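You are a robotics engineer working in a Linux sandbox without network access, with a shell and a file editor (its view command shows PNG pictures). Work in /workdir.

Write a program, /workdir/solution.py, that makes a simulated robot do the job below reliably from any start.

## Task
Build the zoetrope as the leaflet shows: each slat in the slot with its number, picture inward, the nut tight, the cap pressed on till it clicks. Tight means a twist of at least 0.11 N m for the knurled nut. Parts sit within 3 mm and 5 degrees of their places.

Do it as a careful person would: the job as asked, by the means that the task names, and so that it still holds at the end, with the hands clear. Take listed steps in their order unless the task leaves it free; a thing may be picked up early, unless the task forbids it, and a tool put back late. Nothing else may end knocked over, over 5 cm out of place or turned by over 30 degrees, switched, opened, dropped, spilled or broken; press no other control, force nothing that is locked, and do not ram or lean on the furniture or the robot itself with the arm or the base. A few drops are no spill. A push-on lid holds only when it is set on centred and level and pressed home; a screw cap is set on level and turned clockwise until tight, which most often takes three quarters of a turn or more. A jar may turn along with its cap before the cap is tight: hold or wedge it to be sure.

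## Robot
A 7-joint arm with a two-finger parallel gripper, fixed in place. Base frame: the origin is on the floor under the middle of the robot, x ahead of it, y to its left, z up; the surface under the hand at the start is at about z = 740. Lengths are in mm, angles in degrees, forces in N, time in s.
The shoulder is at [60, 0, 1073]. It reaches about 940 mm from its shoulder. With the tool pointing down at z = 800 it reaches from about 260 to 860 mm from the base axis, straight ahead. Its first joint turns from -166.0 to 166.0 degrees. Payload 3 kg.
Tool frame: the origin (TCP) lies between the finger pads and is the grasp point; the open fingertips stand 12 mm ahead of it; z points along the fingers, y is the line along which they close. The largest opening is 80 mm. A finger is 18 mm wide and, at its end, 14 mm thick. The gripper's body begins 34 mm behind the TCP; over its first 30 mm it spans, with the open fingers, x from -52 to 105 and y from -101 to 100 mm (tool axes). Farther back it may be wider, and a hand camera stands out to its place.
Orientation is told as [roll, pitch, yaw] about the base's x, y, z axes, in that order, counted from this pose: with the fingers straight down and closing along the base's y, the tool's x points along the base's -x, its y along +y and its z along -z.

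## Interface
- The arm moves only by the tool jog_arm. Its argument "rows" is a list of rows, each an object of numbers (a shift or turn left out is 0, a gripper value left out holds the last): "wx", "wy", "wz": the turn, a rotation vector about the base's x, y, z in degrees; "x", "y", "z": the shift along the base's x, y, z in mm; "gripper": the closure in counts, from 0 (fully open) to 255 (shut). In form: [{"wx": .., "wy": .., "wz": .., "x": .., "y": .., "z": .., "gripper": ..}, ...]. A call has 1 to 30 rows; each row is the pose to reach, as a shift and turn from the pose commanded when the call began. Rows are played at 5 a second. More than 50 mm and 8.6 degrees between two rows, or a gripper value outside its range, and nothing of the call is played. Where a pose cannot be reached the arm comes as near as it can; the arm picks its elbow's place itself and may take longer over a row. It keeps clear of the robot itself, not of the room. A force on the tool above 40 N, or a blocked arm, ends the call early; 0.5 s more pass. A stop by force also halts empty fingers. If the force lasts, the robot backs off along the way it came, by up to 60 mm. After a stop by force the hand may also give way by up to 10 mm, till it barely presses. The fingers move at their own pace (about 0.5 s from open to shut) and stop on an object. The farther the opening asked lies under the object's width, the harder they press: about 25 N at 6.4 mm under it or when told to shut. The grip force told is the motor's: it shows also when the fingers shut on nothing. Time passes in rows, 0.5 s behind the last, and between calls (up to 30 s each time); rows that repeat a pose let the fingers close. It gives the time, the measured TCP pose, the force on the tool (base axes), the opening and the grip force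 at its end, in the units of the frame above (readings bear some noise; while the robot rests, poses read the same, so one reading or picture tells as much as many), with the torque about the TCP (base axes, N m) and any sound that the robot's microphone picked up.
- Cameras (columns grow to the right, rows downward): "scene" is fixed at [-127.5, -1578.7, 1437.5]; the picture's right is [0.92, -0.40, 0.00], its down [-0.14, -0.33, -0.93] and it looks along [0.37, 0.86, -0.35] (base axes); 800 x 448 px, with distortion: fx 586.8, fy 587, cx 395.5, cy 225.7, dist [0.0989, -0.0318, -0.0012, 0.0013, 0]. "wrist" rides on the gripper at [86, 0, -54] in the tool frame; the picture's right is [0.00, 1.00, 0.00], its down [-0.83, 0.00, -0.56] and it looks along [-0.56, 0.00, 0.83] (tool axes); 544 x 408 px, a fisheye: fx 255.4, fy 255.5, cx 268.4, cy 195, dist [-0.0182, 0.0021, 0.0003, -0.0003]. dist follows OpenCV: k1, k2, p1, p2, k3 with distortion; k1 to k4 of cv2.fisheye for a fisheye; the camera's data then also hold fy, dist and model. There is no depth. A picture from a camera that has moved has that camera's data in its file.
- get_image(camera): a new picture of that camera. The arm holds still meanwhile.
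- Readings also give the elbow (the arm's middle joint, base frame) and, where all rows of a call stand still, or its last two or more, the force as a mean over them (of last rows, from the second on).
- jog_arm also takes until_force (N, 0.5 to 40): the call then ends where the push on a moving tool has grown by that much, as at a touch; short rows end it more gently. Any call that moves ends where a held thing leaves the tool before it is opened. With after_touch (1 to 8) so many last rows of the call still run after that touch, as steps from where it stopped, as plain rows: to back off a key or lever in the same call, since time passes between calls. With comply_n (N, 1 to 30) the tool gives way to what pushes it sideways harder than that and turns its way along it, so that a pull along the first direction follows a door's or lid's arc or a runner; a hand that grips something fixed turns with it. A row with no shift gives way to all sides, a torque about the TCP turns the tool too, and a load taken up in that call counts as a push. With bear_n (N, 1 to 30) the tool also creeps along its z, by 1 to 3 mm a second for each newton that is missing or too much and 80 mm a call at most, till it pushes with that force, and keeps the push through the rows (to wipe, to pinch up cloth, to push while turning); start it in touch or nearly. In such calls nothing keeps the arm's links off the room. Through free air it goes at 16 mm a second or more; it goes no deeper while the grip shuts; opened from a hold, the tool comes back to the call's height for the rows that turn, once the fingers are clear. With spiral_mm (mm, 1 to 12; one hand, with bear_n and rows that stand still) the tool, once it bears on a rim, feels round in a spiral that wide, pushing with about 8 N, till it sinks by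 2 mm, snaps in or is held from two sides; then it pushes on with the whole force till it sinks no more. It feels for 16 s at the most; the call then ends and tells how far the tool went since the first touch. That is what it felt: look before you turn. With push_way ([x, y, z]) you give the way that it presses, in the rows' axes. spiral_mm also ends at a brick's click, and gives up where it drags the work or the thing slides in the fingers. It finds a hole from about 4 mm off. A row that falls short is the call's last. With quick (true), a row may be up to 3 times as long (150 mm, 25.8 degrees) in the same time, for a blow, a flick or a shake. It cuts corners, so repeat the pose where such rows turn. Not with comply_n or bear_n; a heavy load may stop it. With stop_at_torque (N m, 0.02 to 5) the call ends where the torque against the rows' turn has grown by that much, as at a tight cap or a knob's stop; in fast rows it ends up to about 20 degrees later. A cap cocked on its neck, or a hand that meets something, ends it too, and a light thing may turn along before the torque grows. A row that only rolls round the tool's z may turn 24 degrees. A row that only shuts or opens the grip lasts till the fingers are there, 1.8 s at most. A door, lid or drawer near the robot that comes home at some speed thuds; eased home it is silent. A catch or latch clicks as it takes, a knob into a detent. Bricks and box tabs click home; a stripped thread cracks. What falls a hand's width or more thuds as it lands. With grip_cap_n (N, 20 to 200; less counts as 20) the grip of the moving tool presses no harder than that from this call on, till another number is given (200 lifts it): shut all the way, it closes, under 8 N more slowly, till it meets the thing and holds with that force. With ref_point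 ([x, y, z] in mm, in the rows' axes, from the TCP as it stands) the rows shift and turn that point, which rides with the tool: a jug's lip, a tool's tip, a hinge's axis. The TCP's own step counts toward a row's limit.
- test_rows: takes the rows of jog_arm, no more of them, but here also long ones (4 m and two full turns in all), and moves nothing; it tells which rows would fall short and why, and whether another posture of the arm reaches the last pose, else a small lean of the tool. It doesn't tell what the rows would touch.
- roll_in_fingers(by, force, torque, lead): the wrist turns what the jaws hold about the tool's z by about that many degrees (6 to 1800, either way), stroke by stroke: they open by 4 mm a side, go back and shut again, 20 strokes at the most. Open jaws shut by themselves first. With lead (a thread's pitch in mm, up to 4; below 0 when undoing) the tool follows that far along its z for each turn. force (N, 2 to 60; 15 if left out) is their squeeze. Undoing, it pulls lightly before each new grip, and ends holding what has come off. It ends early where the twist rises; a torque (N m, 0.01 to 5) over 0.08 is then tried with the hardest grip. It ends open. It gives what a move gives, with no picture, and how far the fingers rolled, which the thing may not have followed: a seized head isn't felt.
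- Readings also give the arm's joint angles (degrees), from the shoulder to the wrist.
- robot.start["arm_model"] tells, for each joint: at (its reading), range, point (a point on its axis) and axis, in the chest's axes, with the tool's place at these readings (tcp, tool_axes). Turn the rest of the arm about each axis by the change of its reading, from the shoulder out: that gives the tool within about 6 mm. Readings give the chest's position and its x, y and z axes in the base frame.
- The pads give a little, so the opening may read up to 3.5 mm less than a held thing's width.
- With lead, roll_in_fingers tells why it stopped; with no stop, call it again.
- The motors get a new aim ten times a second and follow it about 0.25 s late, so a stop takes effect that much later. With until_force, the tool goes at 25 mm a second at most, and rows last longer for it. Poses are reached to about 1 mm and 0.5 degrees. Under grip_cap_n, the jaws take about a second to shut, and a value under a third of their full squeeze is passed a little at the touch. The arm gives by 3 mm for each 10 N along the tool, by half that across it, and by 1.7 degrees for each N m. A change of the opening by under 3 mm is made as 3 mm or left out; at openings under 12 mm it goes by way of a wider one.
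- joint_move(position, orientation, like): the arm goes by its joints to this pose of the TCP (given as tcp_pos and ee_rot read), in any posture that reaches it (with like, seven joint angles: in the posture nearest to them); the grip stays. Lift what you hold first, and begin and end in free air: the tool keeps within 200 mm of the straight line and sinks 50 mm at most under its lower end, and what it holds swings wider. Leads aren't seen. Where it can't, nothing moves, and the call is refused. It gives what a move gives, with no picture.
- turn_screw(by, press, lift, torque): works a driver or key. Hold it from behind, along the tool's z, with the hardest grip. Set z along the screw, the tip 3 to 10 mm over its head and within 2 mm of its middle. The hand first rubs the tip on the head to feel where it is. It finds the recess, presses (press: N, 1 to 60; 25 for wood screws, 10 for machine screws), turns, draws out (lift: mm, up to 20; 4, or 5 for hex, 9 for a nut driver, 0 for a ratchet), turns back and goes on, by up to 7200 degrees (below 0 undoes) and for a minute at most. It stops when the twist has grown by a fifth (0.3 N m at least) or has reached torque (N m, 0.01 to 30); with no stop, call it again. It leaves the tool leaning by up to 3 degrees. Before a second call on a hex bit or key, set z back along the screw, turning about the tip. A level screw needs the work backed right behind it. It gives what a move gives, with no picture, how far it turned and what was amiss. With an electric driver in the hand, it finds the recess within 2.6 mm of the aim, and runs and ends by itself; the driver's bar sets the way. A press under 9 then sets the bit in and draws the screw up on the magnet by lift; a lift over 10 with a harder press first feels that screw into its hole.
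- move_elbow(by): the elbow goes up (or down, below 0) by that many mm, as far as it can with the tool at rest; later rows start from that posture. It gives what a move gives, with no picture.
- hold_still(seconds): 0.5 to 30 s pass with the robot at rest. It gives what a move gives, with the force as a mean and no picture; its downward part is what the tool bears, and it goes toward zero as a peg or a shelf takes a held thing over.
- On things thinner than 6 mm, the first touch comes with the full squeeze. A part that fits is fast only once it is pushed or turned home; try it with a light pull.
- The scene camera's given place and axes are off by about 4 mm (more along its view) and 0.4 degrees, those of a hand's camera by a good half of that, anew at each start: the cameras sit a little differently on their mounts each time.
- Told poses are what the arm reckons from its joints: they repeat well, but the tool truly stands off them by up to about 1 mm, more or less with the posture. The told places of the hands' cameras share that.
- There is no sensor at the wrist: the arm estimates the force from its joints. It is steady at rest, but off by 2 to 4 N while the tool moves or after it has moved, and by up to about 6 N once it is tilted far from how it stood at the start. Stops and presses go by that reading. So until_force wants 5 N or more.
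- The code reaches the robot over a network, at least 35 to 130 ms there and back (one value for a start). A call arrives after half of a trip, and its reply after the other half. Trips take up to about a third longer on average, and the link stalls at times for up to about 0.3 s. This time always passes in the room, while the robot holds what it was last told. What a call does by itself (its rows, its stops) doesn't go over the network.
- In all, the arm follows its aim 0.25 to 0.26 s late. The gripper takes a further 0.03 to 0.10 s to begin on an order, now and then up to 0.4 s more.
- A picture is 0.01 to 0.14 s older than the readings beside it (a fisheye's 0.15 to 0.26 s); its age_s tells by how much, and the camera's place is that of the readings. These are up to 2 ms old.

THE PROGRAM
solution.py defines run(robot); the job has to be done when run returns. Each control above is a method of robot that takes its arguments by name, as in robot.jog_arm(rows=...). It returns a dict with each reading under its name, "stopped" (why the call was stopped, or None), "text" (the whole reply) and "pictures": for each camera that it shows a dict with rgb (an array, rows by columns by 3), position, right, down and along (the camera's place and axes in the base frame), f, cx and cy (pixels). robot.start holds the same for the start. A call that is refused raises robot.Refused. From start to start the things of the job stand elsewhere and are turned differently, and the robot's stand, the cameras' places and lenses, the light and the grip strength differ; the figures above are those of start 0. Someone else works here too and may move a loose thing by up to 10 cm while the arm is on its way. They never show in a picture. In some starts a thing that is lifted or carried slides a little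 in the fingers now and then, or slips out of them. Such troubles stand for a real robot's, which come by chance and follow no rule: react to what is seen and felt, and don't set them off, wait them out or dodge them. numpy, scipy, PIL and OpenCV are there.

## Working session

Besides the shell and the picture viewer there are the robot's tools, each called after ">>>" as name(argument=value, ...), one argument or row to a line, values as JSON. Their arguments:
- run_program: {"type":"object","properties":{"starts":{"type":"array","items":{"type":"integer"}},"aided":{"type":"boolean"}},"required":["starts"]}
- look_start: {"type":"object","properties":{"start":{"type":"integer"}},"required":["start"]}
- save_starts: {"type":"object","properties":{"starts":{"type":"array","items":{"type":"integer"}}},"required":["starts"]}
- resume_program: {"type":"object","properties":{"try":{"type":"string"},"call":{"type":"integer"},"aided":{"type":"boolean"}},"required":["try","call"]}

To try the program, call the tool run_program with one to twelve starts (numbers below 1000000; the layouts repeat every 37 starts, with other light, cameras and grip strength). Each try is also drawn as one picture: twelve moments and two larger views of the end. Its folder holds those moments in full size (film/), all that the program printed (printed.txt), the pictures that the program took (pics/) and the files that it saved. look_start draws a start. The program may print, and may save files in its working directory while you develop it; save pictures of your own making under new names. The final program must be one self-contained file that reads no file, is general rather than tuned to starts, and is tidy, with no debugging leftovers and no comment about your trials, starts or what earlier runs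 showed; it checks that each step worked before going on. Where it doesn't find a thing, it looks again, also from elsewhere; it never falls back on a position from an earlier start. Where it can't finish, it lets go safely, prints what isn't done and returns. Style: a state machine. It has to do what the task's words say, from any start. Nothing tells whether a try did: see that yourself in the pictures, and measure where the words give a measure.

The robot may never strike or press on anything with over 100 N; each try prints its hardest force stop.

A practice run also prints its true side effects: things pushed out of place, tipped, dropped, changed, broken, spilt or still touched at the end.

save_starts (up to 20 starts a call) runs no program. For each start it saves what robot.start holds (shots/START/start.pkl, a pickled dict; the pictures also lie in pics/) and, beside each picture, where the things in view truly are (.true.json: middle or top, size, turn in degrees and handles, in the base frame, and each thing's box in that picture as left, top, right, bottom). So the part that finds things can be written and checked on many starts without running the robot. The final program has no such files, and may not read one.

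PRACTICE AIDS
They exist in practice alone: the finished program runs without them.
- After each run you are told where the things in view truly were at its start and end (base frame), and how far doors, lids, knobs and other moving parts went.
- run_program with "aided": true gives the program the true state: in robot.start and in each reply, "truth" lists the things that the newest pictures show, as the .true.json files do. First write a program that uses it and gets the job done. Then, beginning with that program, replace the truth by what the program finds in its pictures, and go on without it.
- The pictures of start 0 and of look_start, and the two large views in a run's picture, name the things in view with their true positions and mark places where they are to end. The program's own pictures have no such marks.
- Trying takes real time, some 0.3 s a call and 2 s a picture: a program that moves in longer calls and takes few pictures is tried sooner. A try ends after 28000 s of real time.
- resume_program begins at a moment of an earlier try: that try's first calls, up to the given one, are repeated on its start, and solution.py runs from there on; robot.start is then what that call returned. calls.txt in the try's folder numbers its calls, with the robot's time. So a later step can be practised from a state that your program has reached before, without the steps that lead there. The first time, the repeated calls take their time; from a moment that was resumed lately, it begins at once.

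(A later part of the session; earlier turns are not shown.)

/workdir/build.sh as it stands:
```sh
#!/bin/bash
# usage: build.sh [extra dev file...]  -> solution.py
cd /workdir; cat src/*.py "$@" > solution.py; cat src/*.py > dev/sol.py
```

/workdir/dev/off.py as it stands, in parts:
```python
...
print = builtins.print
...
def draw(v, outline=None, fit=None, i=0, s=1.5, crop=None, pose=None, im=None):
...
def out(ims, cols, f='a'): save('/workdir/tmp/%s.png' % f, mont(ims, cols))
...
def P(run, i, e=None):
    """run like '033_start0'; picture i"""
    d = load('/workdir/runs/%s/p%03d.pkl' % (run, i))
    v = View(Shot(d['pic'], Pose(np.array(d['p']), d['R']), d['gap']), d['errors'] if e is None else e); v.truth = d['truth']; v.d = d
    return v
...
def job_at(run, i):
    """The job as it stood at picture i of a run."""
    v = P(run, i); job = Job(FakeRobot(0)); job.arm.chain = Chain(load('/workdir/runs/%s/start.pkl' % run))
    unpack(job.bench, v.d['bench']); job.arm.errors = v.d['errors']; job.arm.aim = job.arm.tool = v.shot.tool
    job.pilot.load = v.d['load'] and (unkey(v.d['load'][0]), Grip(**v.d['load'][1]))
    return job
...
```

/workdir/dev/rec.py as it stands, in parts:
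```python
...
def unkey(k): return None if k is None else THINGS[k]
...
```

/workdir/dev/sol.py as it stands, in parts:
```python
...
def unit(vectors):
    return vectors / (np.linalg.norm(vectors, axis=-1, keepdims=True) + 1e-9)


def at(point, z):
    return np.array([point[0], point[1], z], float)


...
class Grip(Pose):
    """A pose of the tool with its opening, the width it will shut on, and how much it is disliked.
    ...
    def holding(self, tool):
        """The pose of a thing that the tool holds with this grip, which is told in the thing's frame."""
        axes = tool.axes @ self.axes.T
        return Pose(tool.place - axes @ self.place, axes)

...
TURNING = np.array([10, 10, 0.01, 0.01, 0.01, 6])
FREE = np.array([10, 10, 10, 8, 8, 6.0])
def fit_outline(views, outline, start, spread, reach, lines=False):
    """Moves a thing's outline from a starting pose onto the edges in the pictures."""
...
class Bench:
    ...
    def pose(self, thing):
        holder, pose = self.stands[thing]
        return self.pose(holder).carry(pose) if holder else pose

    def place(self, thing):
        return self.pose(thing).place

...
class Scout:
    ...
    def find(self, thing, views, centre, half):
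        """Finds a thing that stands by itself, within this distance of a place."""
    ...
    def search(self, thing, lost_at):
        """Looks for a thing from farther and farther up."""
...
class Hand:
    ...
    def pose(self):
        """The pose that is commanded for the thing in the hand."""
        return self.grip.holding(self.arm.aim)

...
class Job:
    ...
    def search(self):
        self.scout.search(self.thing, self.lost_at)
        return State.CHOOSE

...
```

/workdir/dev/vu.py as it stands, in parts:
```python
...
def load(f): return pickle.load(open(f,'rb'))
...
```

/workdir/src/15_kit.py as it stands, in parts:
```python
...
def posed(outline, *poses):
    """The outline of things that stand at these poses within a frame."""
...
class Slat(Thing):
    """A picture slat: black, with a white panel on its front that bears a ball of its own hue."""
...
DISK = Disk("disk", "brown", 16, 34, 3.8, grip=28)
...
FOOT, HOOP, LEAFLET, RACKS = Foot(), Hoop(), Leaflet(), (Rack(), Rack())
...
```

```bash
cd /workdir && cat src/90_job.py; cat dev/rec.py
```

```text
# ---------------------------------------------------------------- the job

class State(Enum):
    SURVEY = auto()
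    CHOOSE = auto()
    FETCH = auto()
    SET_DOWN = auto()
    SHIFT_RACK = auto()
    THREAD = auto()
    TIGHTEN = auto()
    PRESS = auto()
    SEAT_SLAT = auto()
    TURN_DRUM = auto()
    STRAIGHTEN = auto()
    SEAT_HOOP = auto()
    INSPECT = auto()
    RECOVER = auto()
    SEARCH = auto()
    GIVE_UP = auto()
    DONE = auto()


class Job:
    """The state machine: each state is the method of its name, which returns the next state."""
    PATIENCE = 50

    def __init__(self, robot):
        self.arm, self.bench = Arm(robot), Bench()
        self.pilot, self.planner = Pilot(self.arm, self.bench), Planner(self.arm, self.bench)
        self.scout, self.hand = Scout(self.arm, self.bench, self.pilot), Hand(self.arm, self.bench, self.pilot)
        self.thing = None
        self.lost_at = None
        self.trouble = None
        self.counts = Counter()
        self.dragged = {rack: np.zeros(3) for rack in RACKS}

    def run(self):
        state, spent = State.SURVEY, Counter()
        while state is not State.DONE:
            spent[self.bench.next] += 1
            if spent[self.bench.next] > self.PATIENCE:
                state = State.GIVE_UP
            state = self.step(state)

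    def step(self, state):
        try:
            return getattr(self, state.name.lower())()
        except Lost as trouble:
            self.trouble, self.thing, self.lost_at = trouble, trouble.thing, None
            return State.SEARCH
        except Setback as trouble:
            self.trouble = trouble
            return State.RECOVER
        except GiveUp as trouble:
            self.trouble = trouble
            return State.GIVE_UP

    def count(self, *key):
        """How often this has come up, this time included."""
        self.counts[key] += 1
        return self.counts[key]

    def survey(self):
        self.scout.survey(17 * (self.count("survey") % 3 - 1))
        return State.CHOOSE

    def choose(self):
        """Goes on with the next thing, or first sees to one that the drum would be in the way of."""
        bench, self.thing = self.bench, self.hand.thing or self.bench.next
        if not len(bench.free_spots):
            return State.SURVEY
        if self.hand.thing:
            return self.placing()
        if self.thing is None:
            return State.INSPECT
        if self.thing is HOOP and not self.counts["upright",]:
            return State.STRAIGHTEN
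        for later in {DISK: (COLLAR, NUT, CAP), SLATS[0]: SLATS[1:]}.get(self.thing, ()):
            if bench.knows(later) and not self.planner.is_handy(later) and self.count("ahead", later) < 3:
                self.thing = later
                return State.SHIFT_RACK if later in SLATS else State.FETCH
        return State.FETCH

    def placing(self):
        """The state that puts down what is held."""
        if self.thing is not self.bench.next or not self.hand.grip.true:
            return State.SET_DOWN
        return State.THREAD if self.thing in STACK else State.SEAT_HOOP if self.thing is HOOP else State.SEAT_SLAT

    # Taking things up

    def fetch(self):
        bench, planner, thing = self.bench, self.planner, self.thing
        if not bench.knows(thing):
            raise Lost(thing)
        grip = planner.true_grip(thing, accept=partial(planner.fits_home, thing)) if thing in SLATS else None
        if grip is None:
            grip = planner.grip(thing)
            if grip is None:
                return State.SHIFT_RACK
            if thing in SLATS and grip.true:
                if bench.slats_in(DISK):
                    return State.TURN_DRUM
                grip = replace(grip, true=False)
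        return self.placing() if self.take_up(thing, grip) else State.FETCH

    def look_before_taking(self, thing, grip):
        """Measures a thing from close by and hovers over the grip; tells its pose, or None if it has been moved."""
        arm, bench, scout = self.arm, self.bench, self.scout
        planned, holder = bench.pose(thing), bench.holder(thing)
        if holder in RACKS:
            pose = scout.check_slat(thing, scout.face_slat(thing, grip))
        else:
            self.pilot.travel(grip.backed(min(thing.rise, 80)))
            scout.check(holder or thing, arm.look())
            pose = bench.pose(thing)
        if apart(bench.place(thing), planned.place) > 5 or angle_between(pose.axes, planned.axes) > 4:
            return None, None
        grip = pose.carry(planned.relate(grip))
        if holder in RACKS:
            self.pilot.travel(grip.backed(30))
        return pose, grip

    def take_up(self, thing, grip):
        pose, grip = self.look_before_taking(thing, grip)
        if pose:
            self.hand.take(thing, pose, grip)
            self.scout.just_found = None
        return bool(pose)

    def set_down(self):
        """Puts what is held where it can be taken with a better grip."""
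        arm, bench, hand, thing = self.arm, self.bench, self.hand, self.thing
        if thing in SLATS:
            stand = self.planner.free_slot(thing, hand.grip, (DISK, *RACKS))
            if stand is None:
                raise GiveUp(f"there is no free slot for {thing.name}")
            self.stand_slat(*stand)
            return State.CHOOSE
        down = self.planner.free_spot(thing, hand.grip)
        if down is None:
            raise GiveUp(f"there is no free place for the {thing.name}")
        self.pilot.travel(down.raised(16))
        hand.check_hold()
        arm.feel(down.raised(0.5), 8)
        pose = hand.pose
        hand.release(down.opening, 45)
        bench.enter(thing, upright(at(pose.place, bench.table), pose.facing * (thing is DISK)))
        return State.CHOOSE

    def shift_rack(self):
        """Drags a rack a little by one of its slats, to make room for the hand."""
        arm, bench = self.arm, self.bench
        shift = self.planner.rack_shift(self.thing, self.dragged)
        if shift is None:
            if self.thing is self.bench.next:
                raise GiveUp(f"there is no way to take hold of the {self.thing.name}")
            self.counts["ahead", self.thing] = 3
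            return State.CHOOSE
        by, slat, grip = shift
        rack = bench.holder(slat)
        pose, grip = self.look_before_taking(slat, grip)
        if pose:
            self.hand.close_on(grip)
            arm.feel(grip.shifted(by), 18, step=2.5)
            moved = at(arm.tool.place - grip.place, 0)
            self.dragged[rack] += moved
            bench.enter(rack, bench.pose(rack).shifted(0.93 * moved))
            self.hand.release(9, 30, rows=5)
        return State.CHOOSE

    # The parts on the spindle

    def thread(self):
        arm, bench, hand, part = self.arm, self.bench, self.hand, self.thing
        hover = self.planner.over_spindle(part, hand.grip)
        if hover is None:
            return State.SET_DOWN
        self.pilot.travel(hover)
        view = arm.look()
        hand.check_hold()
        if part is not DISK:
            self.scout.check_spindle(view)
        tip = upright(bench.pose(FOOT).world(Foot.SPINDLE * UP), hand.pose.facing)
        if apart(tip.place, hand.pose.place) > 6:
            return State.THREAD
        if part is CAP:
            hand.feel_in(tip, 12, 5, 8, HOLE_SEARCH)
            return State.PRESS
        if part is NUT:
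            hand.feel_in(tip, 24, 9, 8, HOLE_SEARCH)
            return State.TIGHTEN
        depth = min(tip.place[2] - bench.home(part).place[2] - 1.5, hand.grip.place[2] + 32)
        hand.feel_in(tip, depth, depth - 12, 10, HOLE_SEARCH)
        return self.leave_on_spindle()

    def leave_on_spindle(self):
        """Lets go of the part, and sees that it sits at its place."""
        arm, bench, part, facing = self.arm, self.bench, self.thing, self.hand.pose.facing
        self.hand.release(2 * part.radius + 14, bench.table + Foot.SPINDLE + 45 - arm.aim.place[2], step=15)
        bench.mount(part)
        if part is DISK:
            bench.enter(DISK, upright(bench.place(DISK), facing))
        view = arm.look()
        with suppress(Lost):
            self.scout.check_spindle(view)
        if not self.scout.is_home(part, [view]):
            bench.done.remove(part)
            raise Lost(part)
        return State.CHOOSE

    def tighten(self):
        """Runs the nut down, and then feels that it takes well over the twist that counts as tight."""
        arm, load, self.pilot.load = self.arm, self.pilot.load, None
        for _ in range(5):
            reply = arm.call("roll_in_fingers", by=720, force=15, torque=0.16, lead=1.0)
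            if "rose to the torque" in reply["text"]:
                break
        arm.line(Pose(self.bench.pose(NUT).place * 0 + at(self.bench.place(FOOT), arm.aim.place[2]), arm.aim.axes))
        arm.fingers(0)
        arm.settle()
        slack = arm.moment[2]
        for _ in range(5):
            arm.line(arm.aim.spun(-2.5), rest=2)
            arm.settle()
            if arm.moment[2] - slack > 0.22:
                self.pilot.load = load
                return self.leave_on_spindle()
        arm.fingers(load[1].opening)
        raise Setback("the nut is not tight")

    def press(self):
        """Presses the cap on, a little harder with each step, till it clicks."""
        arm = self.arm
        arm.heard = ""
        for _ in range(14):
            arm.play(arm.rows_to(arm.aim.raised(-1.2), rest=2))
            if "snap" in arm.heard or "click" in arm.heard:
                arm.line(arm.aim.raised(arm.tool.place[2] - arm.aim.place[2]))
                return self.leave_on_spindle()
        raise Setback("the cap does not click")

    # The slats

    def stand_slat(self, holder, slot):
        """Stands the slat that is held in a slot of the drum or of a rack."""
        arm, bench, hand, slat = self.arm, self.bench, self.hand, self.thing
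        depth = holder.RIM - holder.FLOOR
        for height in (bench.tallest() + 16 - bench.pose(holder).world(slot.place)[2], depth + 10):
            over = bench.pose(holder).carry(slot).raised(height)
            if height > depth + 10:
                self.pilot.travel(self.pilot.within_reach(over.carry(hand.grip)))
            else:
                self.pilot.travel(over.carry(hand.grip))
            view = arm.look()
            hand.check_hold()
            if holder is DISK:
                self.scout.check_spindle(view)
        pose = bench.pose(holder).carry(slot)
        if hand.feel_in(pose.raised(depth), depth - 3, 4, 7, SLOT_SEARCH) == depth - 3:
            arm.line(arm.aim.raised(-2.5), step=1, rest=3)
        hand.release_slat()
        bench.put(slat, holder, slot)

    def seat_slat(self):
        self.stand_slat(*HOMES[self.thing])
        self.bench.mount(self.thing)
        self.counts["upright",] = 0
        return State.CHOOSE

    def turn_drum(self):
        """Turns the drum so that the next slots come within reach."""
        turns = np.array([by for by in range(-165, 166, 15) if by])
        gains = self.planner.easy_slats(self.bench.pose(DISK).facing + turns) - abs(turns) / 200
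        self.turn_by([turns[i] for i in np.argsort(-gains) if gains[i] > 0])
        return State.CHOOSE

    def turn_by(self, turns):
        """Makes the first of these turns that it can, by a slat that stands in the drum."""
        arm, bench = self.arm, self.bench
        way = self.planner.drum_turn(turns)
        if way is None:
            raise GiveUp("the drum cannot be turned as it has to be")
        by, slat, grip = way
        pose, grip = self.look_before_taking(slat, grip)
        if pose:
            drum = bench.pose(DISK)
            self.hand.close_on(grip)
            angles = np.r_[np.linspace(0, by, int(abs(by) / 3) + 2), by, by]
            arm.follow([drum.spun(angle).carry(drum.relate(grip)) for angle in angles])
            bench.enter(DISK, drum.spun(by))
            self.hand.release(8.5, 50, rows=8, step=6)
            self.scout.check_spindle(arm.look())

    def measure_leans(self):
        """How far each slat leans outward, and the views that tell it."""
        bench = self.bench
        views = self.scout.look_over(bench.place(DISK), 260, (-90, 90))
        if not self.scout.find(DISK, views, bench.place(DISK), 20):
            raise Lost(DISK)
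        return np.array([slat_lean(views, bench.home(slat)) for slat in SLATS]), views

    def straighten(self):
        """Pinches the tops of slats that lean, since the hoop only goes over upright ones."""
        arm, bench = self.arm, self.bench
        leans, _ = self.measure_leans()
        for slat in (slat for slat, lean in zip(SLATS, leans) if np.isnan(lean)):
            bench.done.remove(slat)
            raise Lost(slat)
        crooked = (abs(leans) if self.count("straighten") < 5 else leans) > 2
        for slat in (slat for slat, leaning in zip(SLATS, crooked) if leaning):
            grip = self.planner.best(map(bench.pose(slat).carry, slat.pinches), (slat,), (0, 30)) or \
                self.pilot.choose(map(bench.pose(slat).carry, slat.pinches), (slat,), (0, 30))
            if grip is None:
                self.turn_by((90, -90, 60, -60))
                break
            self.pilot.travel(grip.backed(25))
            arm.line(grip, step=10, rest=1)
            self.hand.release(grip.width, 12, rows=8, step=4)
        self.counts["upright",] = not crooked.any()
        return State.CHOOSE

    # The hoop

    def seat_hoop(self):
        arm, bench, hand = self.arm, self.bench, self.hand
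        away = at(hand.pose.place - bench.place(DISK), 0)
        if hand.pose.place[2] < bench.place(DISK)[2]:
            hand.bring(hand.pose.shifted(unit(away) * max(0, 215 - np.linalg.norm(away))), step=8)
        seat = bench.home(HOOP).place
        grips = [replace(upright(seat + 24 * UP, yaw).carry(hand.grip), cost=0) for yaw in YAWS]
        hover = self.planner.best((grip.dearer(abs(apart(grip.place, arm.chain.shoulder) - 540) / 20) for grip in grips),
                                  SLATS, (0, -24))
        if hover is None:
            return State.SET_DOWN
        self.pilot.travel(hover)
        for gap in (19, 15):
            view = arm.look()
            hand.check_hold()
            self.scout.check_drum(view)
            fit = fit_outline([view], HOOP.outline, hand.pose, FREE * [1, 1, 1, 0.6, 0.6, 0.001], 7)
            if fit.share(40) < 0.3:
                raise Setback("the hoop does not show in the hand")
            self.pilot.load = HOOP, fit.pose.relate(replace(hand.grip, place=arm.aim.place, axes=arm.aim.axes))
            hand.bring(upright(bench.home(HOOP).place + gap * UP, fit.pose.facing), step=3, swing=1, rest=2)
        arm.lift(2.8 - gap, step=1.5, rest=2)
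        hand.release(24, 40, rows=5)
        bench.mount(HOOP)
        return State.CHOOSE

    def inspect(self):
        bench = self.bench
        leans, views = self.measure_leans()
        fit = fit_outline(views, HOOP.outline, bench.home(HOOP).raised(2), FREE * [1, 1, 1, 0.6, 0.6, 0.001], 7)
        print("final", fit.pose.place - bench.home(HOOP).place, fit.pose.tilt, fit.share(), leans)
        return State.DONE

    # When something has gone wrong

    def recover(self):
        """Backs off after a setback; a thing that has left the fingers is looked for."""
        arm, hand = self.arm, self.hand
        arm.settle(1.5)
        holds, self.lost_at, self.scout.just_found = hand.holds(), arm.tool.place, None
        if not holds:
            arm.fingers(arm.gap + 14)
        arm.play(arm.rows_to(arm.aim.backed(24), step=8))
        if holds:
            return State.SET_DOWN if self.count("held", hand.thing) % 2 == 0 else State.CHOOSE
        if hand.thing:
            self.thing, self.pilot.load = hand.thing, None
            return State.SEARCH
        return State.CHOOSE

    def search(self):
        self.scout.search(self.thing, self.lost_at)
        return State.CHOOSE

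    def give_up(self):
        """Puts down what is held, draws the hand clear, and tells what is left."""
        with suppress(Setback, GiveUp):
            if self.hand.holds():
                self.thing = self.hand.thing
                self.set_down()
        with suppress(Setback):
            self.hand.release(min(80, self.arm.gap + 14), max(0, self.bench.table + 260 - self.arm.aim.place[2]))
        print(f"Stopped, as {self.trouble}. Not done:", ", ".join(t.name for t in ORDER if t not in self.bench.done))
        return State.DONE


def run(robot):
    Job(robot).run()


# ---- dev only
import pickle, time, traceback, builtins, os
np.set_printoptions(precision=1, suppress=True, linewidth=220)
_log = open('log.txt', 'a')
def print(*a, **k):
    builtins.print(*a, **k, file=_log, flush=True)
class Rec:
    count = 0; truth = []; calls = 0; own = 0; budget = 1300; job = None
class OutOfBudget(BaseException): pass
class Proxy:
    """Counts calls, logs stops and sounds."""
    def __init__(self, robot): self._r = robot; self.start = robot.start; self.Refused = robot.Refused
    def __getattr__(self, name):
        def call(**k):
            Rec.calls += 1; Rec.own += 1
            if Rec.own > Rec.budget: raise OutOfBudget()
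            try: o = getattr(self._r, name)(**k)
            except self._r.Refused as e:
                print('   ! refused', Rec.calls, name, str(e)[:200], {a: np.round(b).tolist() for a, b in k.items() if a != 'rows'}); raise
            text = o.get('text', '')
            heard = [l for l in text.split('\n') if 'heard' in l]
            if heard or (o.get('stopped') and ('until_force' not in k or 'left' in o['stopped'])) or 'hold nothing' in text or 'out of reach' in text:
                print('   !', Rec.calls, name, 't=%.0f' % o['t'], o['tcp_pos'], o['finger_gap'], (o.get('stopped') or '')[:150], [h[-80:] for h in heard], 'reach' * ('out of reach' in text))
            return o
        return call
THINGS = (*ORDER, FOOT, LEAFLET, *RACKS)
def key(t): return None if t is None else THINGS.index(t)
def unkey(k): return None if k is None else THINGS[k]
def pack(b):
    return dict(table=b.table, wood=b.wood, free_spots=b.free_spots, away=[key(t) for t in b.away], done=[key(t) for t in b.done],
                stands={key(t): (key(h), h.slots.index(p) if h and p in h.slots else (p.place, p.axes)) for t, (h, p) in b.stands.items()})
def unpack(b, d):
    b.table, b.wood, b.free_spots = d['table'], d['wood'], d['free_spots']
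    b.away, b.done = {unkey(k) for k in d['away']}, [unkey(k) for k in d['done']]
    b.stands = {unkey(t): (unkey(h), unkey(h).slots[p] if isinstance(p, int) else Pose(*p)) for t, (h, p) in d['stands'].items()}
def _rec_look(self):
    self.settle()
    o = self.robot.get_image(camera="wrist")
    Rec.truth = o.get('truth', [])
    pic = o['pictures']['wrist']; job = Rec.job; load = job.pilot.load
    pickle.dump(dict(pic=pic, p=self.tool.place, R=self.tool.axes, gap=self.gap, errors=self.errors, truth=Rec.truth, bench=pack(job.bench), call=Rec.calls,
                     load=load and (key(load[0]), load[1].__dict__)), open('p%03d.pkl' % Rec.count, 'wb'))
    Rec.count += 1
    if load and Rec.truth:
        thing, grip = load; pose = grip.holding(self.tool); mid = pose.world(thing.box[0, 5] / 2 * UP)
        t = min(tr(thing.name.split()[0]), key=lambda t: np.linalg.norm(t['centre'] - mid), default=None)
        if t:
            off = (t['centre'] - mid) @ self.tool.axes
            if abs(off).max() > 2.2 or t.get('tilt', 0) > 1: print('   HAND', thing.name, 'p', Rec.count - 1, 'off', off, 'tilt', t.get('tilt'), 'gap', self.gap)
    return View(Shot(pic, self.tool, self.gap), self.errors)
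Arm.look = _rec_look
def tr(name):
    return [t for t in Rec.truth if name in t['name']]
def dump_state(job):
    load = job.pilot.load
    pickle.dump(dict(bench=pack(job.bench), errors=job.arm.errors, thing=key(job.thing), load=load and (key(load[0]), load[1].__dict__), lost_at=job.lost_at,
                     aim=(job.arm.aim.place, job.arm.aim.axes), dragged=[job.dragged[r] for r in RACKS]), open('state_%04d.pkl' % Rec.calls, 'wb'))
def resume(robot, run, call):
    d = pickle.load(open('/workdir/runs/%s/state_%04d.pkl' % (run, call), 'rb'))
    first = pickle.load(open('/workdir/runs/%s/start.pkl' % run, 'rb'))
    p = Proxy(robot); p.start = {**first, **{k: v for k, v in robot.start.items() if k != 'arm_model'}}
    job = Rec.job = Job(p); unpack(job.bench, d['bench']); job.arm.errors = d['errors']; job.thing = unkey(d['thing']); job.lost_at = d['lost_at']
    job.pilot.load = d['load'] and (unkey(d['load'][0]), Grip(**d['load'][1])); job.arm.aim = Pose(*d['aim']); job.dragged = dict(zip(RACKS, d['dragged']))
    Rec.calls = call; pickle.dump(first, open('start.pkl', 'wb'))
    return job
def fresh(robot):
    pickle.dump({k: v for k, v in robot.start.items() if k not in ('pictures', 'truth')}, open('start.pkl', 'wb'))
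    Rec.job = Job(Proxy(robot))
    return Rec.job
_step = Job.step
def step(self, state):
    dump_state(self)
    if state in (State.RECOVER, State.SEARCH, State.GIVE_UP): print('  TROUBLE', self.trouble)
    if state is not State.CHOOSE: print('%s %s t=%.0f p=%d c=%d' % (state.name, self.thing and self.thing.name, self.arm.reply['t'], Rec.count, Rec.calls))
    t0 = time.process_time()
    r = _step(self, state)
    if time.process_time() - t0 > 6: print('   slow', state.name, round(time.process_time() - t0))
    return r
Job.step = step
_sink = Hand.sink
def sink(self, mouth, depth, force):
    r = _sink(self, mouth, depth, force)
    if r != depth: print('   sink %.1f of %.1f' % (r, depth), mouth.place, self.arm.reply['wrist_force'])
    return r
Hand.sink = sink
_ml = Job.measure_leans
def ml(self):
    r = _ml(self); print('   leans', r[0], 'p', Rec.count); return r
Job.measure_leans = ml
_take = Hand.take
def take(self, thing, pose, grip):
    if grip.axes[2, 2] > -0.999 or grip.cost > 15: print('   grip', thing.name, 'tilt %.0f cost %.0f' % (180 - grip.tilt, grip.cost), grip.true)
    return _take(self, thing, pose, grip)
Hand.take = take
_gu = Job.give_up
def gu(self):
    # dev: go on past a slat that is lost, to see more of the job
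    if self.thing in SLATS and self.thing not in self.bench.done and not self.hand.thing and self.count('skip') < 4:
        print('   SKIP', self.thing.name, [(t['centre'], t['yaw'], t['tilt']) for t in tr('slat') if t.get('tilt', 0) > 5])
        self.bench.done.append(self.thing); self.bench.away.add(self.thing); return State.CHOOSE
    return _gu(self)
Job.give_up = gu
def guarded(f):
    try: f()
    except OutOfBudget: print('OUT OF BUDGET')
    except Exception: print(traceback.format_exc())
    print('END calls', Rec.calls, 'done', len(Rec.job.bench.done))
def run(robot):
    guarded(fresh(robot).run)
```

```bash
cd /workdir && for d in runs/039_start* runs/038_start*; do grep -H "HAND" $d/log.txt | sed 's/runs\///; s/\/log.txt: *HAND//' | awk '{k=$1" "$2" "$3; if (c[k]++<2) print}' ; done | grep -v hoop | cut -c1-130 | head -50; cat dev/off.py; cat dev/t14.py; cat dev/drops.py
```

```text
039_start11 slat 12 p 77 off [-0.3 -0.6 -0.2] tilt 45 gap 5.0
039_start11 slat 12 p 78 off [-1.   0.5 -0.3] tilt 45 gap 5.0
039_start16 slat 8 p 69 off [ 2.7  0.5 -0. ] tilt 0 gap 5.0
039_start16 slat 8 p 70 off [10.7 -0.   3.2] tilt 2 gap 5.0
039_start25 slat 6 p 57 off [-1.  -0.5 -2.4] tilt 0 gap 4.9
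039_start25 slat 10 p 70 off [-0.7 -0.1 -1.5] tilt 22 gap 4.9
039_start25 slat 10 p 71 off [-0.6 -0.  -1.7] tilt 21 gap 4.9
039_start6 slat 12 p 81 off [  0.6  11.9 120.2] tilt 0 gap 4.8
039_start6 slat 12 p 82 off [-33.9  11.8  33.3] tilt 0 gap 4.8
import sys, os, builtins; sys.path.insert(0,'/workdir/dev')
os.chdir('/workdir/tmp')
exec(open('/workdir/dev/sol.py').read() + open('/workdir/dev/rec.py').read().split('def _rec_look')[0])
print = builtins.print
from vu import load, save, mont, plane
import glob
np.set_printoptions(precision=2, suppress=True, linewidth=170)
def S(f):
    d = load(f); return Shot(d['pic'], Pose(np.array(d['p']), d['R']), d['gap'])
def draw(v, outline=None, fit=None, i=0, s=1.5, crop=None, pose=None, im=None):
    if im is None: im = cv2.resize(v.shot.picture['rgb'], None, fx=s, fy=s, interpolation=cv2.INTER_CUBIC)
    if outline is None: return im
    pose = pose or fit.pose
    pts, _, shows = outline(pose.local(v.origin))
    Q = (v.pixels(pose.world(pts)) + .5) * s - .5
    for p, a, g in zip(Q, fit.seen[i] if fit else shows, fit.met[i] if fit else shows):
        if a: cv2.circle(im, tuple(p.round().astype(int)), 1, (0, 255, 0) if g else (0, 0, 255), -1)
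    if crop:
        c = Q.mean(0).astype(int); im = np.pad(im, ((crop, crop), (crop, crop), (0, 0)))[max(c[1], 0):c[1] + 2 * crop, max(c[0], 0):c[0] + 2 * crop]
    return im
def out(ims, cols, f='a'): save('/workdir/tmp/%s.png' % f, mont(ims, cols))
T = load('/workdir/data/T.pkl')
def true(s, n):
    k = [k for k in T[s] if n in k]
    return T[s][k[0]] if k else []
def surv(s):
    f = '/workdir/data/%d/cal.pkl' % s
    e, t = load(f) if os.path.exists(f) else (np.zeros(9), 740.0)
    return [View(S(f), e) for f in ['/workdir/data/%d/s%d.pkl' % (s, k) for k in range(11)] if os.path.exists(f)], t
def P(run, i, e=None):
    """run like '033_start0'; picture i"""
    d = load('/workdir/runs/%s/p%03d.pkl' % (run, i))
    v = View(Shot(d['pic'], Pose(np.array(d['p']), d['R']), d['gap']), d['errors'] if e is None else e); v.truth = d['truth']; v.d = d
    return v
class FakeRobot:
    def __init__(self, s): self.start = load('/workdir/shots/%d/start.pkl' % (s % 37))
def job_at(run, i):
    """The job as it stood at picture i of a run."""
    v = P(run, i); job = Job(FakeRobot(0)); job.arm.chain = Chain(load('/workdir/runs/%s/start.pkl' % run))
    unpack(job.bench, v.d['bench']); job.arm.errors = v.d['errors']; job.arm.aim = job.arm.tool = v.shot.tool
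    job.pilot.load = v.d['load'] and (unkey(v.d['load'][0]), Grip(**v.d['load'][1]))
    return job
def layout(s):
    job = Job(FakeRobot(s)); unpack(job.bench, load('/workdir/data/%d/bench2.pkl' % s)); return job
from drops import *
kind=sys.argv[1]; ims=[]; only=sys.argv[2:] 
cases=list(drops())+[('039_start10',SLATS[5],64,70,np.array([420,351,1050.])),('039_start16',SLATS[7],75,81,np.array([594,107,900.])),('038_start0',COLUMN,23,29,np.array([498,369,920.]))]
for n,(run,thing,a,b,p) in enumerate(cases):
    if (thing in SLATS)!=(kind=='s') or (only and str(n) not in only): continue
    job=job_at(run,a); vs=[P(run,i) for i in range(a,b)]; t0=time.time()
    h=Hunt(thing,vs,job.bench)
    res=[h.judge(h.climb(seed)) for seed in h.seeds(p,200,job.arm.chain.shoulder)]
    if thing in SLATS and job.bench.holder(thing): res.append(h.judge(job.bench.pose(thing)))
    if not res: print(n,run,thing.name,'no seeds'); continue
    pose,q=max(res,key=lambda r:r[1][0]*r[1][1]); mid=pose.world(thing.middle)
    ts=[t for v in vs for t in v.truth if thing.name.split()[0] in t['name']]; t=min(ts,key=lambda t:np.linalg.norm(t['centre']-mid),default=None)
    print(n,run[9:],thing.name,' '.join('%.2f/%.2f/%d'%r[1] for r in res),'tilt %.0f'%pose.tilt,t and '%d %s'%(t['tilt'],(mid-t['centre']).round()),flush=True)
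    fit=fit_outline(vs,thing.outline,pose,FREE/200,1)
    i=int(fit.seen.sum(1).argmax()) if kind=='r' else int(np.argmax([abs(unit(pose.local(v.origin)-thing.middle)[0])*(s.sum()>12) for v,s in zip(vs,fit.seen)])); im=draw(vs[i],thing.outline,fit,i,s=1.5 if kind=='s' else 4,crop=120).copy(); im=np.pad(im,((0,240-im.shape[0]),(0,240-im.shape[1]),(0,0)))
    cv2.putText(im,'%d %s'%(n,thing.name),(3,14),0,.5,(255,255,0),2); ims.append(im)
out(ims,7,kind)
from off import *
import re, ast
def drops():
    for d in sorted(glob.glob('/workdir/runs/040_start*'), key=lambda d:int(d.split('start')[1])):
        for l in open(d+'/log.txt'):
            m=re.match(r'DROP (\d+) (.*?) (\d+) (\d+) (\[.*?\]) ',l)
            if m: yield os.path.basename(d), unkey(int(m[1])), int(m[3]), int(m[4]), np.array(ast.literal_eval(m[5]))
```

```bash
cd /workdir && grep -n -A32 "FETCH slat 8" runs/039_start16/log.txt | cut -c1-190 | head -48; grep -B3 -A8 "refused" runs/039_start1/log.txt | cut -c1-330 | head -24; grep -h "left" runs/03[5-9]*/log.txt | cut -c1-200
```

```text
51:FETCH slat 8 t=785 p=67 c=470
52-   grip slat 8 tilt 22 cost 25 True
53-SEAT_SLAT slat 8 t=804 p=68 c=484
54-   HAND slat 8 p 69 off [ 2.7  0.5 -0. ] tilt 0 gap 5.0
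55-   sink -1.5 of 5.5 [286.9 -93.9 822.1] [-1.4, 0.0, 0.1]
56-   sink -1.9 of 5.5 [282.5 -95.1 822.1] [-1.0, -0.6, 0.8]
57-   sink -1.2 of 5.5 [286.4 -92.2 822.1] [-1.2, -1.1, 1.7]
58-   sink -1.5 of 5.5 [287.3 -95.6 822.1] [-1.5, 0.2, 1.7]
59-   sink -1.2 of 5.5 [288.3 -93.5 822.1] [-0.9, -0.9, 0.2]
60-   sink -1.1 of 5.5 [285.4 -94.3 822.1] [-0.2, -0.7, 0.9]
61-   sink -1.3 of 5.5 [285.9 -90.4 822.1] [-1.3, -1.0, 2.2]
62-   sink -1.1 of 5.5 [287.8 -97.4 822.1] [-0.6, -0.2, 0.4]
63-   sink -2.4 of 5.5 [289.8 -93.1 822.1] [-2.9, -1.9, 1.3]
64-   sink -1.1 of 5.5 [284.  -94.7 822.1] [0.0, -0.8, 1.3]
65-  TROUBLE the slat 8 does not go in
66-RECOVER slat 8 t=863 p=70 c=524
67-SEAT_SLAT slat 8 t=866 p=70 c=526
68-   HAND slat 8 p 70 off [10.7 -0.   3.2] tilt 2 gap 5.0
69-   HAND slat 8 p 71 off [11.5  0.1  3.7] tilt 2 gap 5.0
70-   sink -1.0 of 5.5 [287.1 -93.1 822.1] [-0.4, -0.3, 0.8]
71-   sink -2.1 of 5.5 [282.7 -94.2 822.1] [-0.8, -1.1, 1.9]
72-   sink -1.3 of 5.5 [286.6 -91.3 822.1] [-1.7, -0.3, 1.2]
73-   sink -0.7 of 5.5 [287.6 -94.8 822.1] [-0.9, -1.5, 0.6]
74-   sink -0.8 of 5.5 [288.6 -92.7 822.1] [-2.2, -1.4, 1.1]
75-   sink -0.6 of 5.5 [285.6 -93.4 822.1] [-0.8, 0.2, 0.2]
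76-   sink -0.8 of 5.5 [286.2 -89.6 822.1] [-2.1, -1.0, 1.4]
77-   sink -0.1 of 5.5 [288.  -96.5 822.1] [-1.8, -0.2, 0.1]
78-   sink -2.4 of 5.5 [290.  -92.3 822.1] [-1.8, -1.0, 0.8]
79-   sink -0.4 of 5.5 [284.2 -93.8 822.1] [0.6, -0.8, 0.3]
80-  TROUBLE the slat 8 does not go in
81-RECOVER slat 8 t=921 p=72 c=566
82-SET_DOWN slat 8 t=924 p=72 c=568
83-   HAND slat 8 p 72 off [17.2 -0.1  5.2] tilt 5 gap 5.0
--
85:FETCH slat 8 t=944 p=74 c=583
86-  TROUBLE the slat 8 is not where it was
87-SEARCH slat 8 t=952 p=75 c=589
88-  TROUBLE the slat 8 is not to be found
89-GIVE_UP slat 8 t=986 p=81 c=610
90-   SKIP slat 8 [([614.0, 89.0, 764.0], -2.0, 93), ([614.0, 5.0, 761.0], 173.0, 90)]
91-FETCH slat 9 t=986 p=81 c=610
92-  TROUBLE the slat 9 is not where it was
93-SEARCH slat 9 t=997 p=82 c=615
94-  TROUBLE the slat 9 is not to be found
95-GIVE_UP slat 9 t=1035 p=88 c=636
96-   SKIP slat 9 [([614.0, 89.0, 764.0], -2.0, 93), ([614.0, 5.0, 761.0], 173.0, 90)]
97-FETCH slat 10 t=1035 p=88 c=636
98-   grip slat 10 tilt 22 cost 25 True
FETCH slat 7 t=796 p=60 c=425
   grip slat 7 tilt 38 cost 99 True
SEAT_SLAT slat 7 t=814 p=61 c=439
   ! refused 441 joint_move it found no way there; nothing moved {'position': [459.0, 468.0, 1019.0], 'orientation': [0.0, 38.0, 135.0], 'like': [60.0, 20.0, 0.0, 102.0, -38.0, 74.0, -59.0]}
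  TROUBLE joint_move was refused: it found no way there; nothing moved
RECOVER slat 7 t=816 p=61 c=441
SEAT_SLAT slat 7 t=819 p=61 c=443
   ! refused 444 joint_move it found no way there; nothing moved {'position': [459.0, 468.0, 1043.0], 'orientation': [0.0, 38.0, 135.0], 'like': [60.0, 19.0, 0.0, 100.0, -38.0, 76.0, -60.0]}
  TROUBLE joint_move was refused: it found no way there; nothing moved
RECOVER slat 7 t=819 p=61 c=444
SET_DOWN slat 7 t=823 p=61 c=446
   ! refused 447 joint_move it found no way there; nothing moved {'position': [459.0, 468.0, 1067.0], 'orientation': [0.0, 38.0, 135.0], 'like': [60.0, 17.0, 0.0, 99.0, -37.0, 79.0, -62.0]}
  TROUBLE joint_move was refused: it found no way there; nothing moved
RECOVER slat 7 t=823 p=61 c=447
SEAT_SLAT slat 7 t=827 p=61 c=449
   ! refused 450 joint_move it found no way there; nothing moved {'position': [459.0, 468.0, 1091.0], 'orientation': [0.0, 38.0, 135.0], 'like': [60.0, 16.0, 0.0, 97.0, -37.0, 81.0, -64.0]}
  TROUBLE joint_move was refused: it found no way there; nothing moved
RECOVER slat 7 t=827 p=61 c=450
   ! 452 jog_arm t=830 [213.3, 820.7, 1090.9] 4.9  [] reach
SET_DOWN slat 7 t=830 p=61 c=452
   ! refused 453 joint_move it found no way there; nothing moved {'position': [459.0, 468.0, 1091.0], 'orientation': [0.0, 38.0, 135.0], 'like': [60.0, 16.0, 0.0, 97.0, -37.0, 81.0, -64.0]}
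  TROUBLE joint_move was refused: it found no way there; nothing moved
RECOVER slat 7 t=830 p=61 c=453
   ! 455 jog_arm t=833 [212.8, 818.6, 1098.1] 4.9  [] reach
   ! 185 jog_arm t=266 [347.7, -437.7, 777.0] 0.0 stopped in row 3: the held thing left the tool; the commanded pose is now the measured one []
FAILED Setback('a move ended early: stopped in row 3: the held thing left the tool; the commanded pose is now the measured one') [ 347.7 -437.7  777. ] 0.0 p 36
   ! 92 jog_arm t=127 [497.7, 368.9, 919.6] 0.0 stopped in row 5: the held thing left the tool; the commanded pose is now the measured one ['heard: thud'] 
  TROUBLE a move ended early: stopped in row 5: the held thing left the tool; the commanded pose is now the measured one
  TROUBLE a move ended early: stopped in row 5: the held thing left the tool; the commanded pose is now the measured one
   ! 92 jog_arm t=130 [-36.6, 661.3, 796.2] 0.0 stopped in row 1: the held thing left the tool; the commanded pose is now the measured one [] 
  TROUBLE a move ended early: stopped in row 1: the held thing left the tool; the commanded pose is now the measured one
  TROUBLE a move ended early: stopped in row 1: the held thing left the tool; the commanded pose is now the measured one
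   ! 446 joint_move t=775 [420.4, 351.3, 1050.6] 0.0 the held thing left the tool; the commanded pose is now the measured one ['heard: thud'] 
  TROUBLE a swing ended early: the held thing left the tool; the commanded pose is now the measured one
  TROUBLE a swing ended early: the held thing left the tool; the commanded pose is now the measured one
   ! 530 jog_arm t=908 [239.7, 716.0, 857.3] 0.0 stopped in row 3: the held thing left the tool; the commanded pose is now the measured one [] 
  TROUBLE a move ended early: stopped in row 3: the held thing left the tool; the commanded pose is now the measured one
  TROUBLE a move ended early: stopped in row 3: the held thing left the tool; the commanded pose is now the measured one
```

```bash
cd /workdir && ./build.sh && cd dev && cat > t15.py <<'E'
from off import *
ims=[]
for run,i in (('039_start16',68),('039_start16',69),('039_start16',70),('039_start16',72),('039_start25',57),('039_start25',70),('039_start11',77),('039_start11',55),('039_start11',56),('039_start6',60),('039_start6',66),('039_start6',70)):
    v=P(run,i)
    if not v.d['load']: print('none',run,i); continue
    thing,grip=unkey(v.d['load'][0]),Grip(**v.d['load'][1])
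    im=draw(v,thing.outline,pose=grip.holding(v.shot.tool),s=2)
    ims.append(im[150:,410:670])
out(ims,6)
E
python3 t15.py
```

```text
none 039_start11 56
```

View /workdir/tmp/a.png

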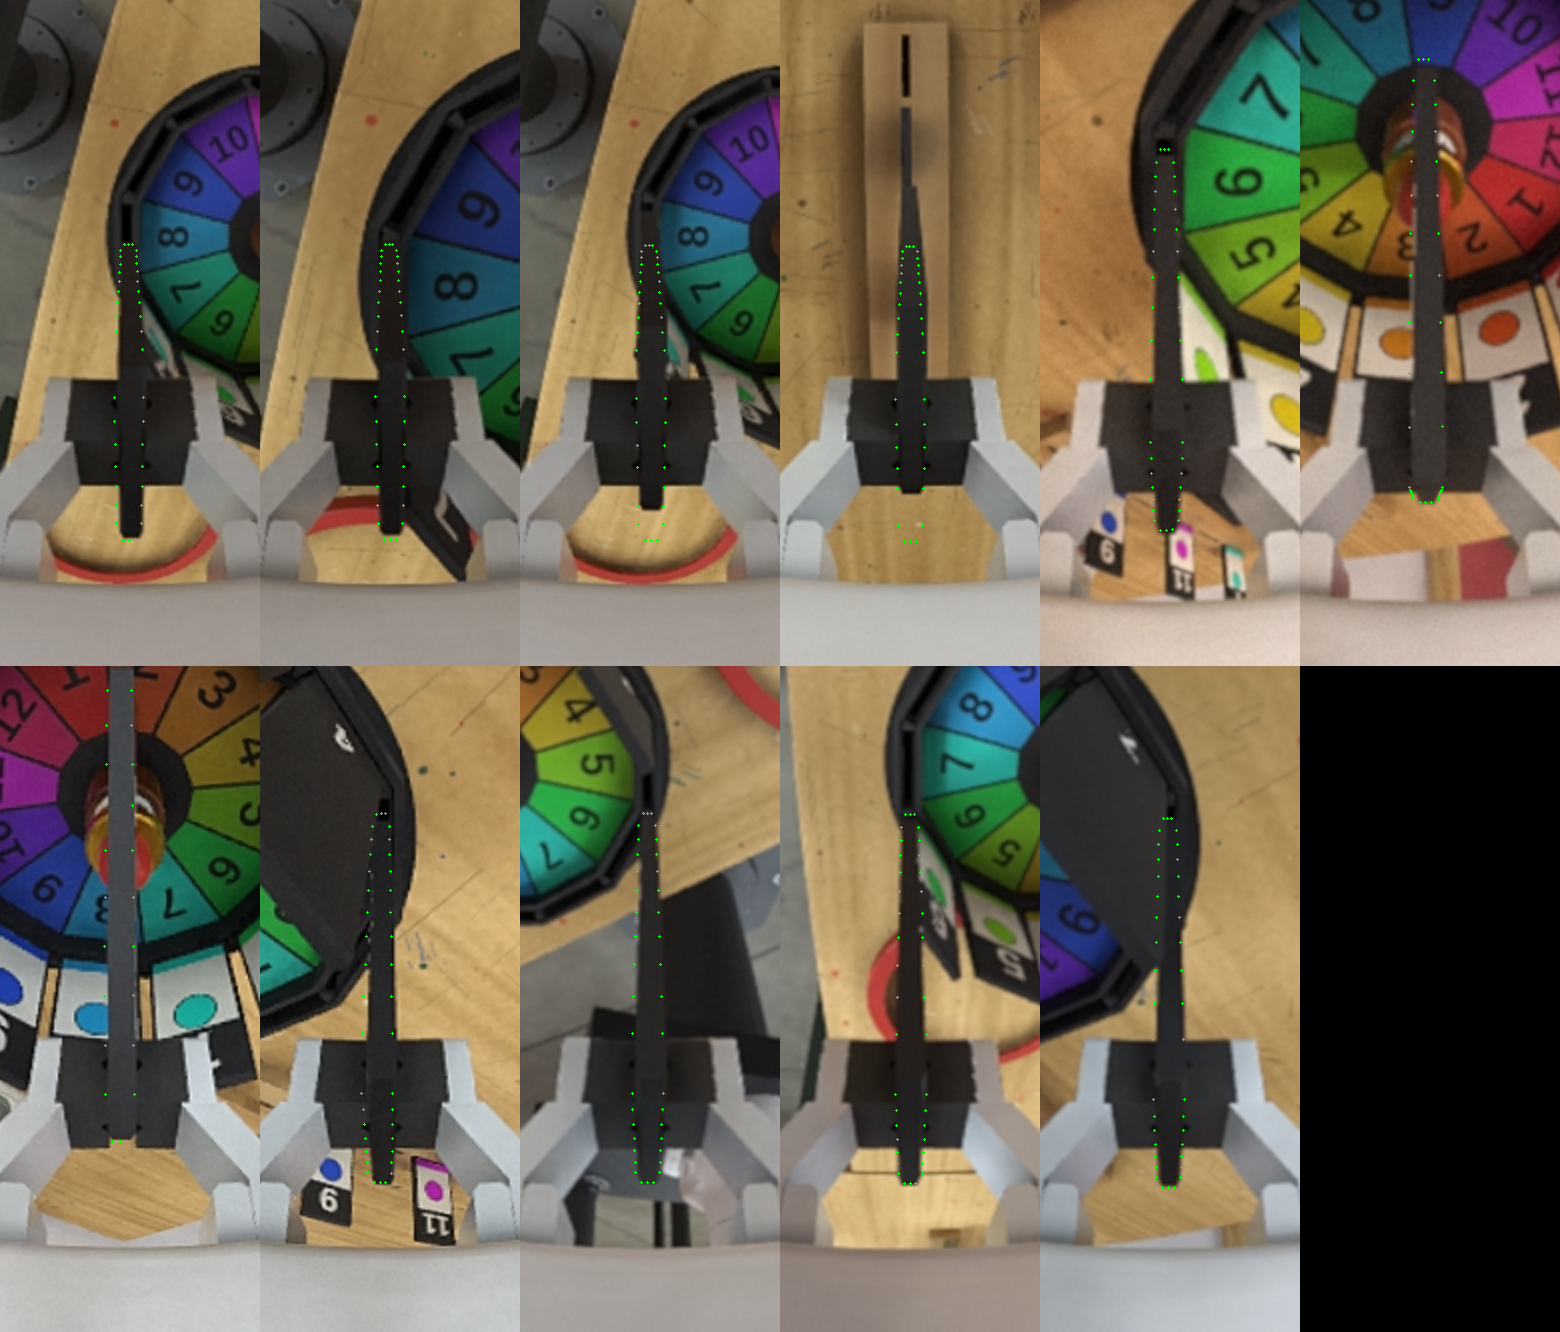

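```bash
cd /workdir && grep -H -A1 "^final" runs/039_start*/log.txt | grep final | sed 's/runs\/039_//; s/\/log.txt:final//' | cut -c1-170; for s in 0 6 25; do grep -H "leans" runs/039_start$s/log.txt | cut -c10-140; done; grep -h -A3 "^THREAD" runs/039_start*/log.txt | grep -B1 sink | grep -v "of 24.0\|of 12.0" | grep -B1 sink | cut -c1-100 | head; cat dev/y5.py
```

```text
start11 [-1.5  0.5  0. ] 0.48707866302741737 0.9248826291079812 [-1.8 -0.8 -0.3 -0.5 -0.8 -0.8 -0.2 -3.2 -1.8 -2.1 -3.7 -2.5]
start14 [-0.  -0.9  0.3] 0.3773653522736426 0.8518518518518519 [-1.1 -0.5 -0.5 -0.8 -0.5 -0.2 -0.5 -0.2 -0.2 -2.5 -2.  -0.4]
start2 [0.6 0.9 0.4] 0.3087864036962699 0.8909952606635071 [-1.  -1.  -2.4 -2.4 -0.2 -0.2 -0.5 -0.2  0.1 -2.2 -0.5 -1. ]
start25 [ 0.7 -0.2  0.3] 0.4744036278319201 0.8767772511848341 [ 0.   0.   0.2  0.2  0.5  0.2  0.2  0.  -0.2 -0.2 -0.2 -0.5]
start3 [-1.7  0.6  0.2] 0.39380904402497274 0.9140271493212669 [-0.1 -1.7 -2.2 -2.5 -1.5 -0.1 -0.5 -0.8 -0.5 -0.8 -1.  -0.6]
start36 [-1.6 -0.7  0.4] 0.1154070019339292 0.897196261682243 [-1.2 -1.8 -1.  -0.4  0.   0.2 -0.2  0.  -0.5 -0.4 -0.2 -2.2]
start5 [0.7 0.1 0.6] 0.40201416804001533 0.8815165876777251 [-0.1  0.   0.  -0.2 -0.2 -0.7 -1.1 -1.2 -1.8 -0.2 -0.8 -0.4]
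start6 [-1.3 -0.   0.4] 0.21046950763465788 0.9107981220657277 [-1.2 -3.7 -2.2 -0.8  0.2  0.2  0.2 -0.5  0.2 -0.2 -2.8 -0.5]
start8 [ 1.8 -0.1  0.5] 0.31149947763155056 0.8075117370892019 [ 0.1  0.2 -2.8  0.2 -0.5 -0.2 -0.5 -1.  -1.  -0.8 -0.8 -0.2]
start6/log.txt:   leans [ 1.6  4.2  4.   4.2  1.2  4.  -0.1 -3.8  0.2 -1.   3.5 -0.2] p 90
start6/log.txt:   leans [ 0.1  0.2  0.  -0.2  0.  -4.   0.2  4.2  0.2 -0.2 -4.2 -0.5] p 92
start6/log.txt:   leans [ 0.1  0.2  0.   0.   0.   0.   0.2 -0.2  0.  -0.5 -4.5 -0.5] p 94
start6/log.txt:   leans [ 0.1  0.2  0.   0.   0.2  0.   0.2  0.   0.  -0.2 -4.2 -0.2] p 96
start6/log.txt:   leans [ 0.   0.2  0.   0.   0.2  0.2  0.2  0.   0.  -0.2  0.8 -0.5] p 98
start6/log.txt:   leans [-1.2 -3.7 -2.2 -0.8  0.2  0.2  0.2 -0.5  0.2 -0.2 -2.8 -0.5] p 103
start25/log.txt:   leans [ 4.5  4.5  0.5  4.4  0.5  4.5 -3.5  0.5  0.2 -0.2 -0.1  1.2] p 83
start25/log.txt:   leans [ 4.2  0.2  0.2  0.1  0.6  0.2  0.5  0.  -0.2 -0.2 -0.2  0. ] p 85
start25/log.txt:   leans [ 4.   0.2  0.2  0.2  0.5  0.2  0.7  0.2  0.   0.  -0.2 -0.5] p 87
start25/log.txt:   leans [ 0.   0.2  0.2  0.2  0.5  0.2  0.5  0.2  0.  -0.2 -0.1 -0.5] p 89
start25/log.txt:   leans [ 0.   0.   0.2  0.2  0.5  0.2  0.2  0.  -0.2 -0.2 -0.2 -0.5] p 94
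THREAD bearing t=163 p=26 c=113
   sink 25.4 of 45.5 [458.7 260.2 876.1] [0.1, -0.1, -1.4]
   sink 24.9 of 45.5 [463.2 260.2 876.1] [-3.5, -2.8, 1.5]
   sink 25.4 of 45.5 [459.9 260.2 876.1] [-1.6, -2.0, -0.1]


def run(robot):
    job = fresh(robot)
    def go():
        arm, bench, pl, hand, scout = job.arm, job.bench, job.planner, job.hand, job.scout
        job.survey()
        rng = np.random.default_rng(int(abs(bench.place(DISK)[0] * 7 + bench.place(DISK)[1] * 3)))
        slats = [bench.slats_in(r)[rng.integers(6)] for r in RACKS]
        for thing in (STACK[rng.choice([0, 5])], STACK[rng.choice([1, 3, 4, 4])], *slats):
            try:
                grip = pl.grip(thing)
                if grip is None or not job.take_up(thing, grip): continue
                up = rng.uniform(25, 130) + 25 * (thing in SLATS)
                if rng.random() < 0.4:
                    arm.lift(bench.table + 150 + hand.grip.place[2] - arm.aim.place[2])
                    arm.look()
                    to = unit(at(bench.place(FOOT) - arm.aim.place, 0)) * rng.uniform(10, 90)
                    arm.line(arm.aim.shifted(to))
                else:
                    arm.lift(up)
                arm.fingers(hand.grip.width + 12); job.pilot.load = None; at_ = arm.tool.place; arm.settle(2)
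                first = Rec.count
                scout.look_over(at_, 230, (60, -60, -180)); scout.look_over(at_, 320, (0, -90, 90))
                print('DROP', key(thing), thing.name, first, Rec.count, at_.tolist(), [(t['centre'], t['yaw'], t['tilt']) for t in tr(thing.name.split()[0]) if thing not in SLATS or t['tilt'] > 2])
            except Setback as e:
                print('setback', e); job.recover()
    guarded(go)grep: runs/039_start0/log.txt: No such file or directory
```

```bash
cd /workdir/dev && cat > t16.py <<'E'
from off import *
import re
for s in (11,14,2,25,3,36,5,6,8):
    run='039_start%d'%s; L=open('/workdir/runs/%s/log.txt'%run).read()
    p=int(re.findall(r'INSPECT .* p=(\d+)',L)[-1]); off=np.array([float(x) for x in re.search(r'final \[(.*?)\]',L)[1].split()])
    v=P(run,p-1); job=job_at(run,p-1); b=job.bench; grip=job.pilot.load[1]
    ax=v.shot.tool.axes; out_=unit(at(v.shot.tool.place-b.place(DISK),0)); cam=unit(at(ax[:,0],0))
    fit=fit_outline([v],HOOP.outline,grip.holding(v.shot.tool),FREE*[1,1,1,.6,.6,.001],7)
    d=fit_outline([v],posed(Slat.head,*DISK.slots),b.pose(DISK),TURNING,5)
    j2=job_at(run,p+1); vs=[P(run,p),P(run,p+1)]; old=j2.bench.place(DISK); j2.scout.find(DISK,vs,old,20)
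    print(s,'final out/cam %.1f %.1f'%(off@out_,off@cam),'2nd fit',np.array([(fit.pose.place-b.place(DISK))@a for a in (out_,cam)]),'tilt %.1f'%fit.pose.tilt,'drum by heads',np.array([(d.pose.place-b.place(DISK))@a for a in (out_,cam)]),'drum after',np.array([(j2.bench.place(DISK)-old)@a for a in (out_,cam)]))
E
python3 t16.py
```

```text
11 final out/cam 0.4 1.5 2nd fit [ 0.63 -0.13] tilt 1.7 drum by heads [3.17 1.99] drum after [-0.03 -0.01]
14 final out/cam 0.8 0.4 2nd fit [1.43 0.39] tilt 0.9 drum by heads [0.7  0.94] drum after [-0.14 -0.11]
2 final out/cam 0.4 1.0 2nd fit [-0.77 -0.45] tilt 0.1 drum by heads [1.61 0.8 ] drum after [-0.1  0. ]
25 final out/cam 0.4 0.6 2nd fit [-0.1   0.08] tilt 0.3 drum by heads [0.01 0.43] drum after [-0.01  0.06]
3 final out/cam -0.3 1.8 2nd fit [ 1.26 -0.59] tilt 0.4 drum by heads [2.55 0.21] drum after [ 0.13 -0.18]
36 final out/cam -0.6 1.6 2nd fit [-0.42  0.36] tilt 0.4 drum by heads [0.65 0.02] drum after [-0.08  0.  ]
5 final out/cam 0.6 0.4 2nd fit [-0.14 -0.15] tilt 0.1 drum by heads [0.89 0.79] drum after [-0.04  0.02]
6 final out/cam 0.6 1.1 2nd fit [-0.16 -0.14] tilt 1.5 drum by heads [1.02 0.31] drum after [-0.05 -0.09]
8 final out/cam 1.7 0.8 2nd fit [0.15 0.7 ] tilt 0.6 drum by heads [1.66 0.53] drum after [ 0.13 -0.04]
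```

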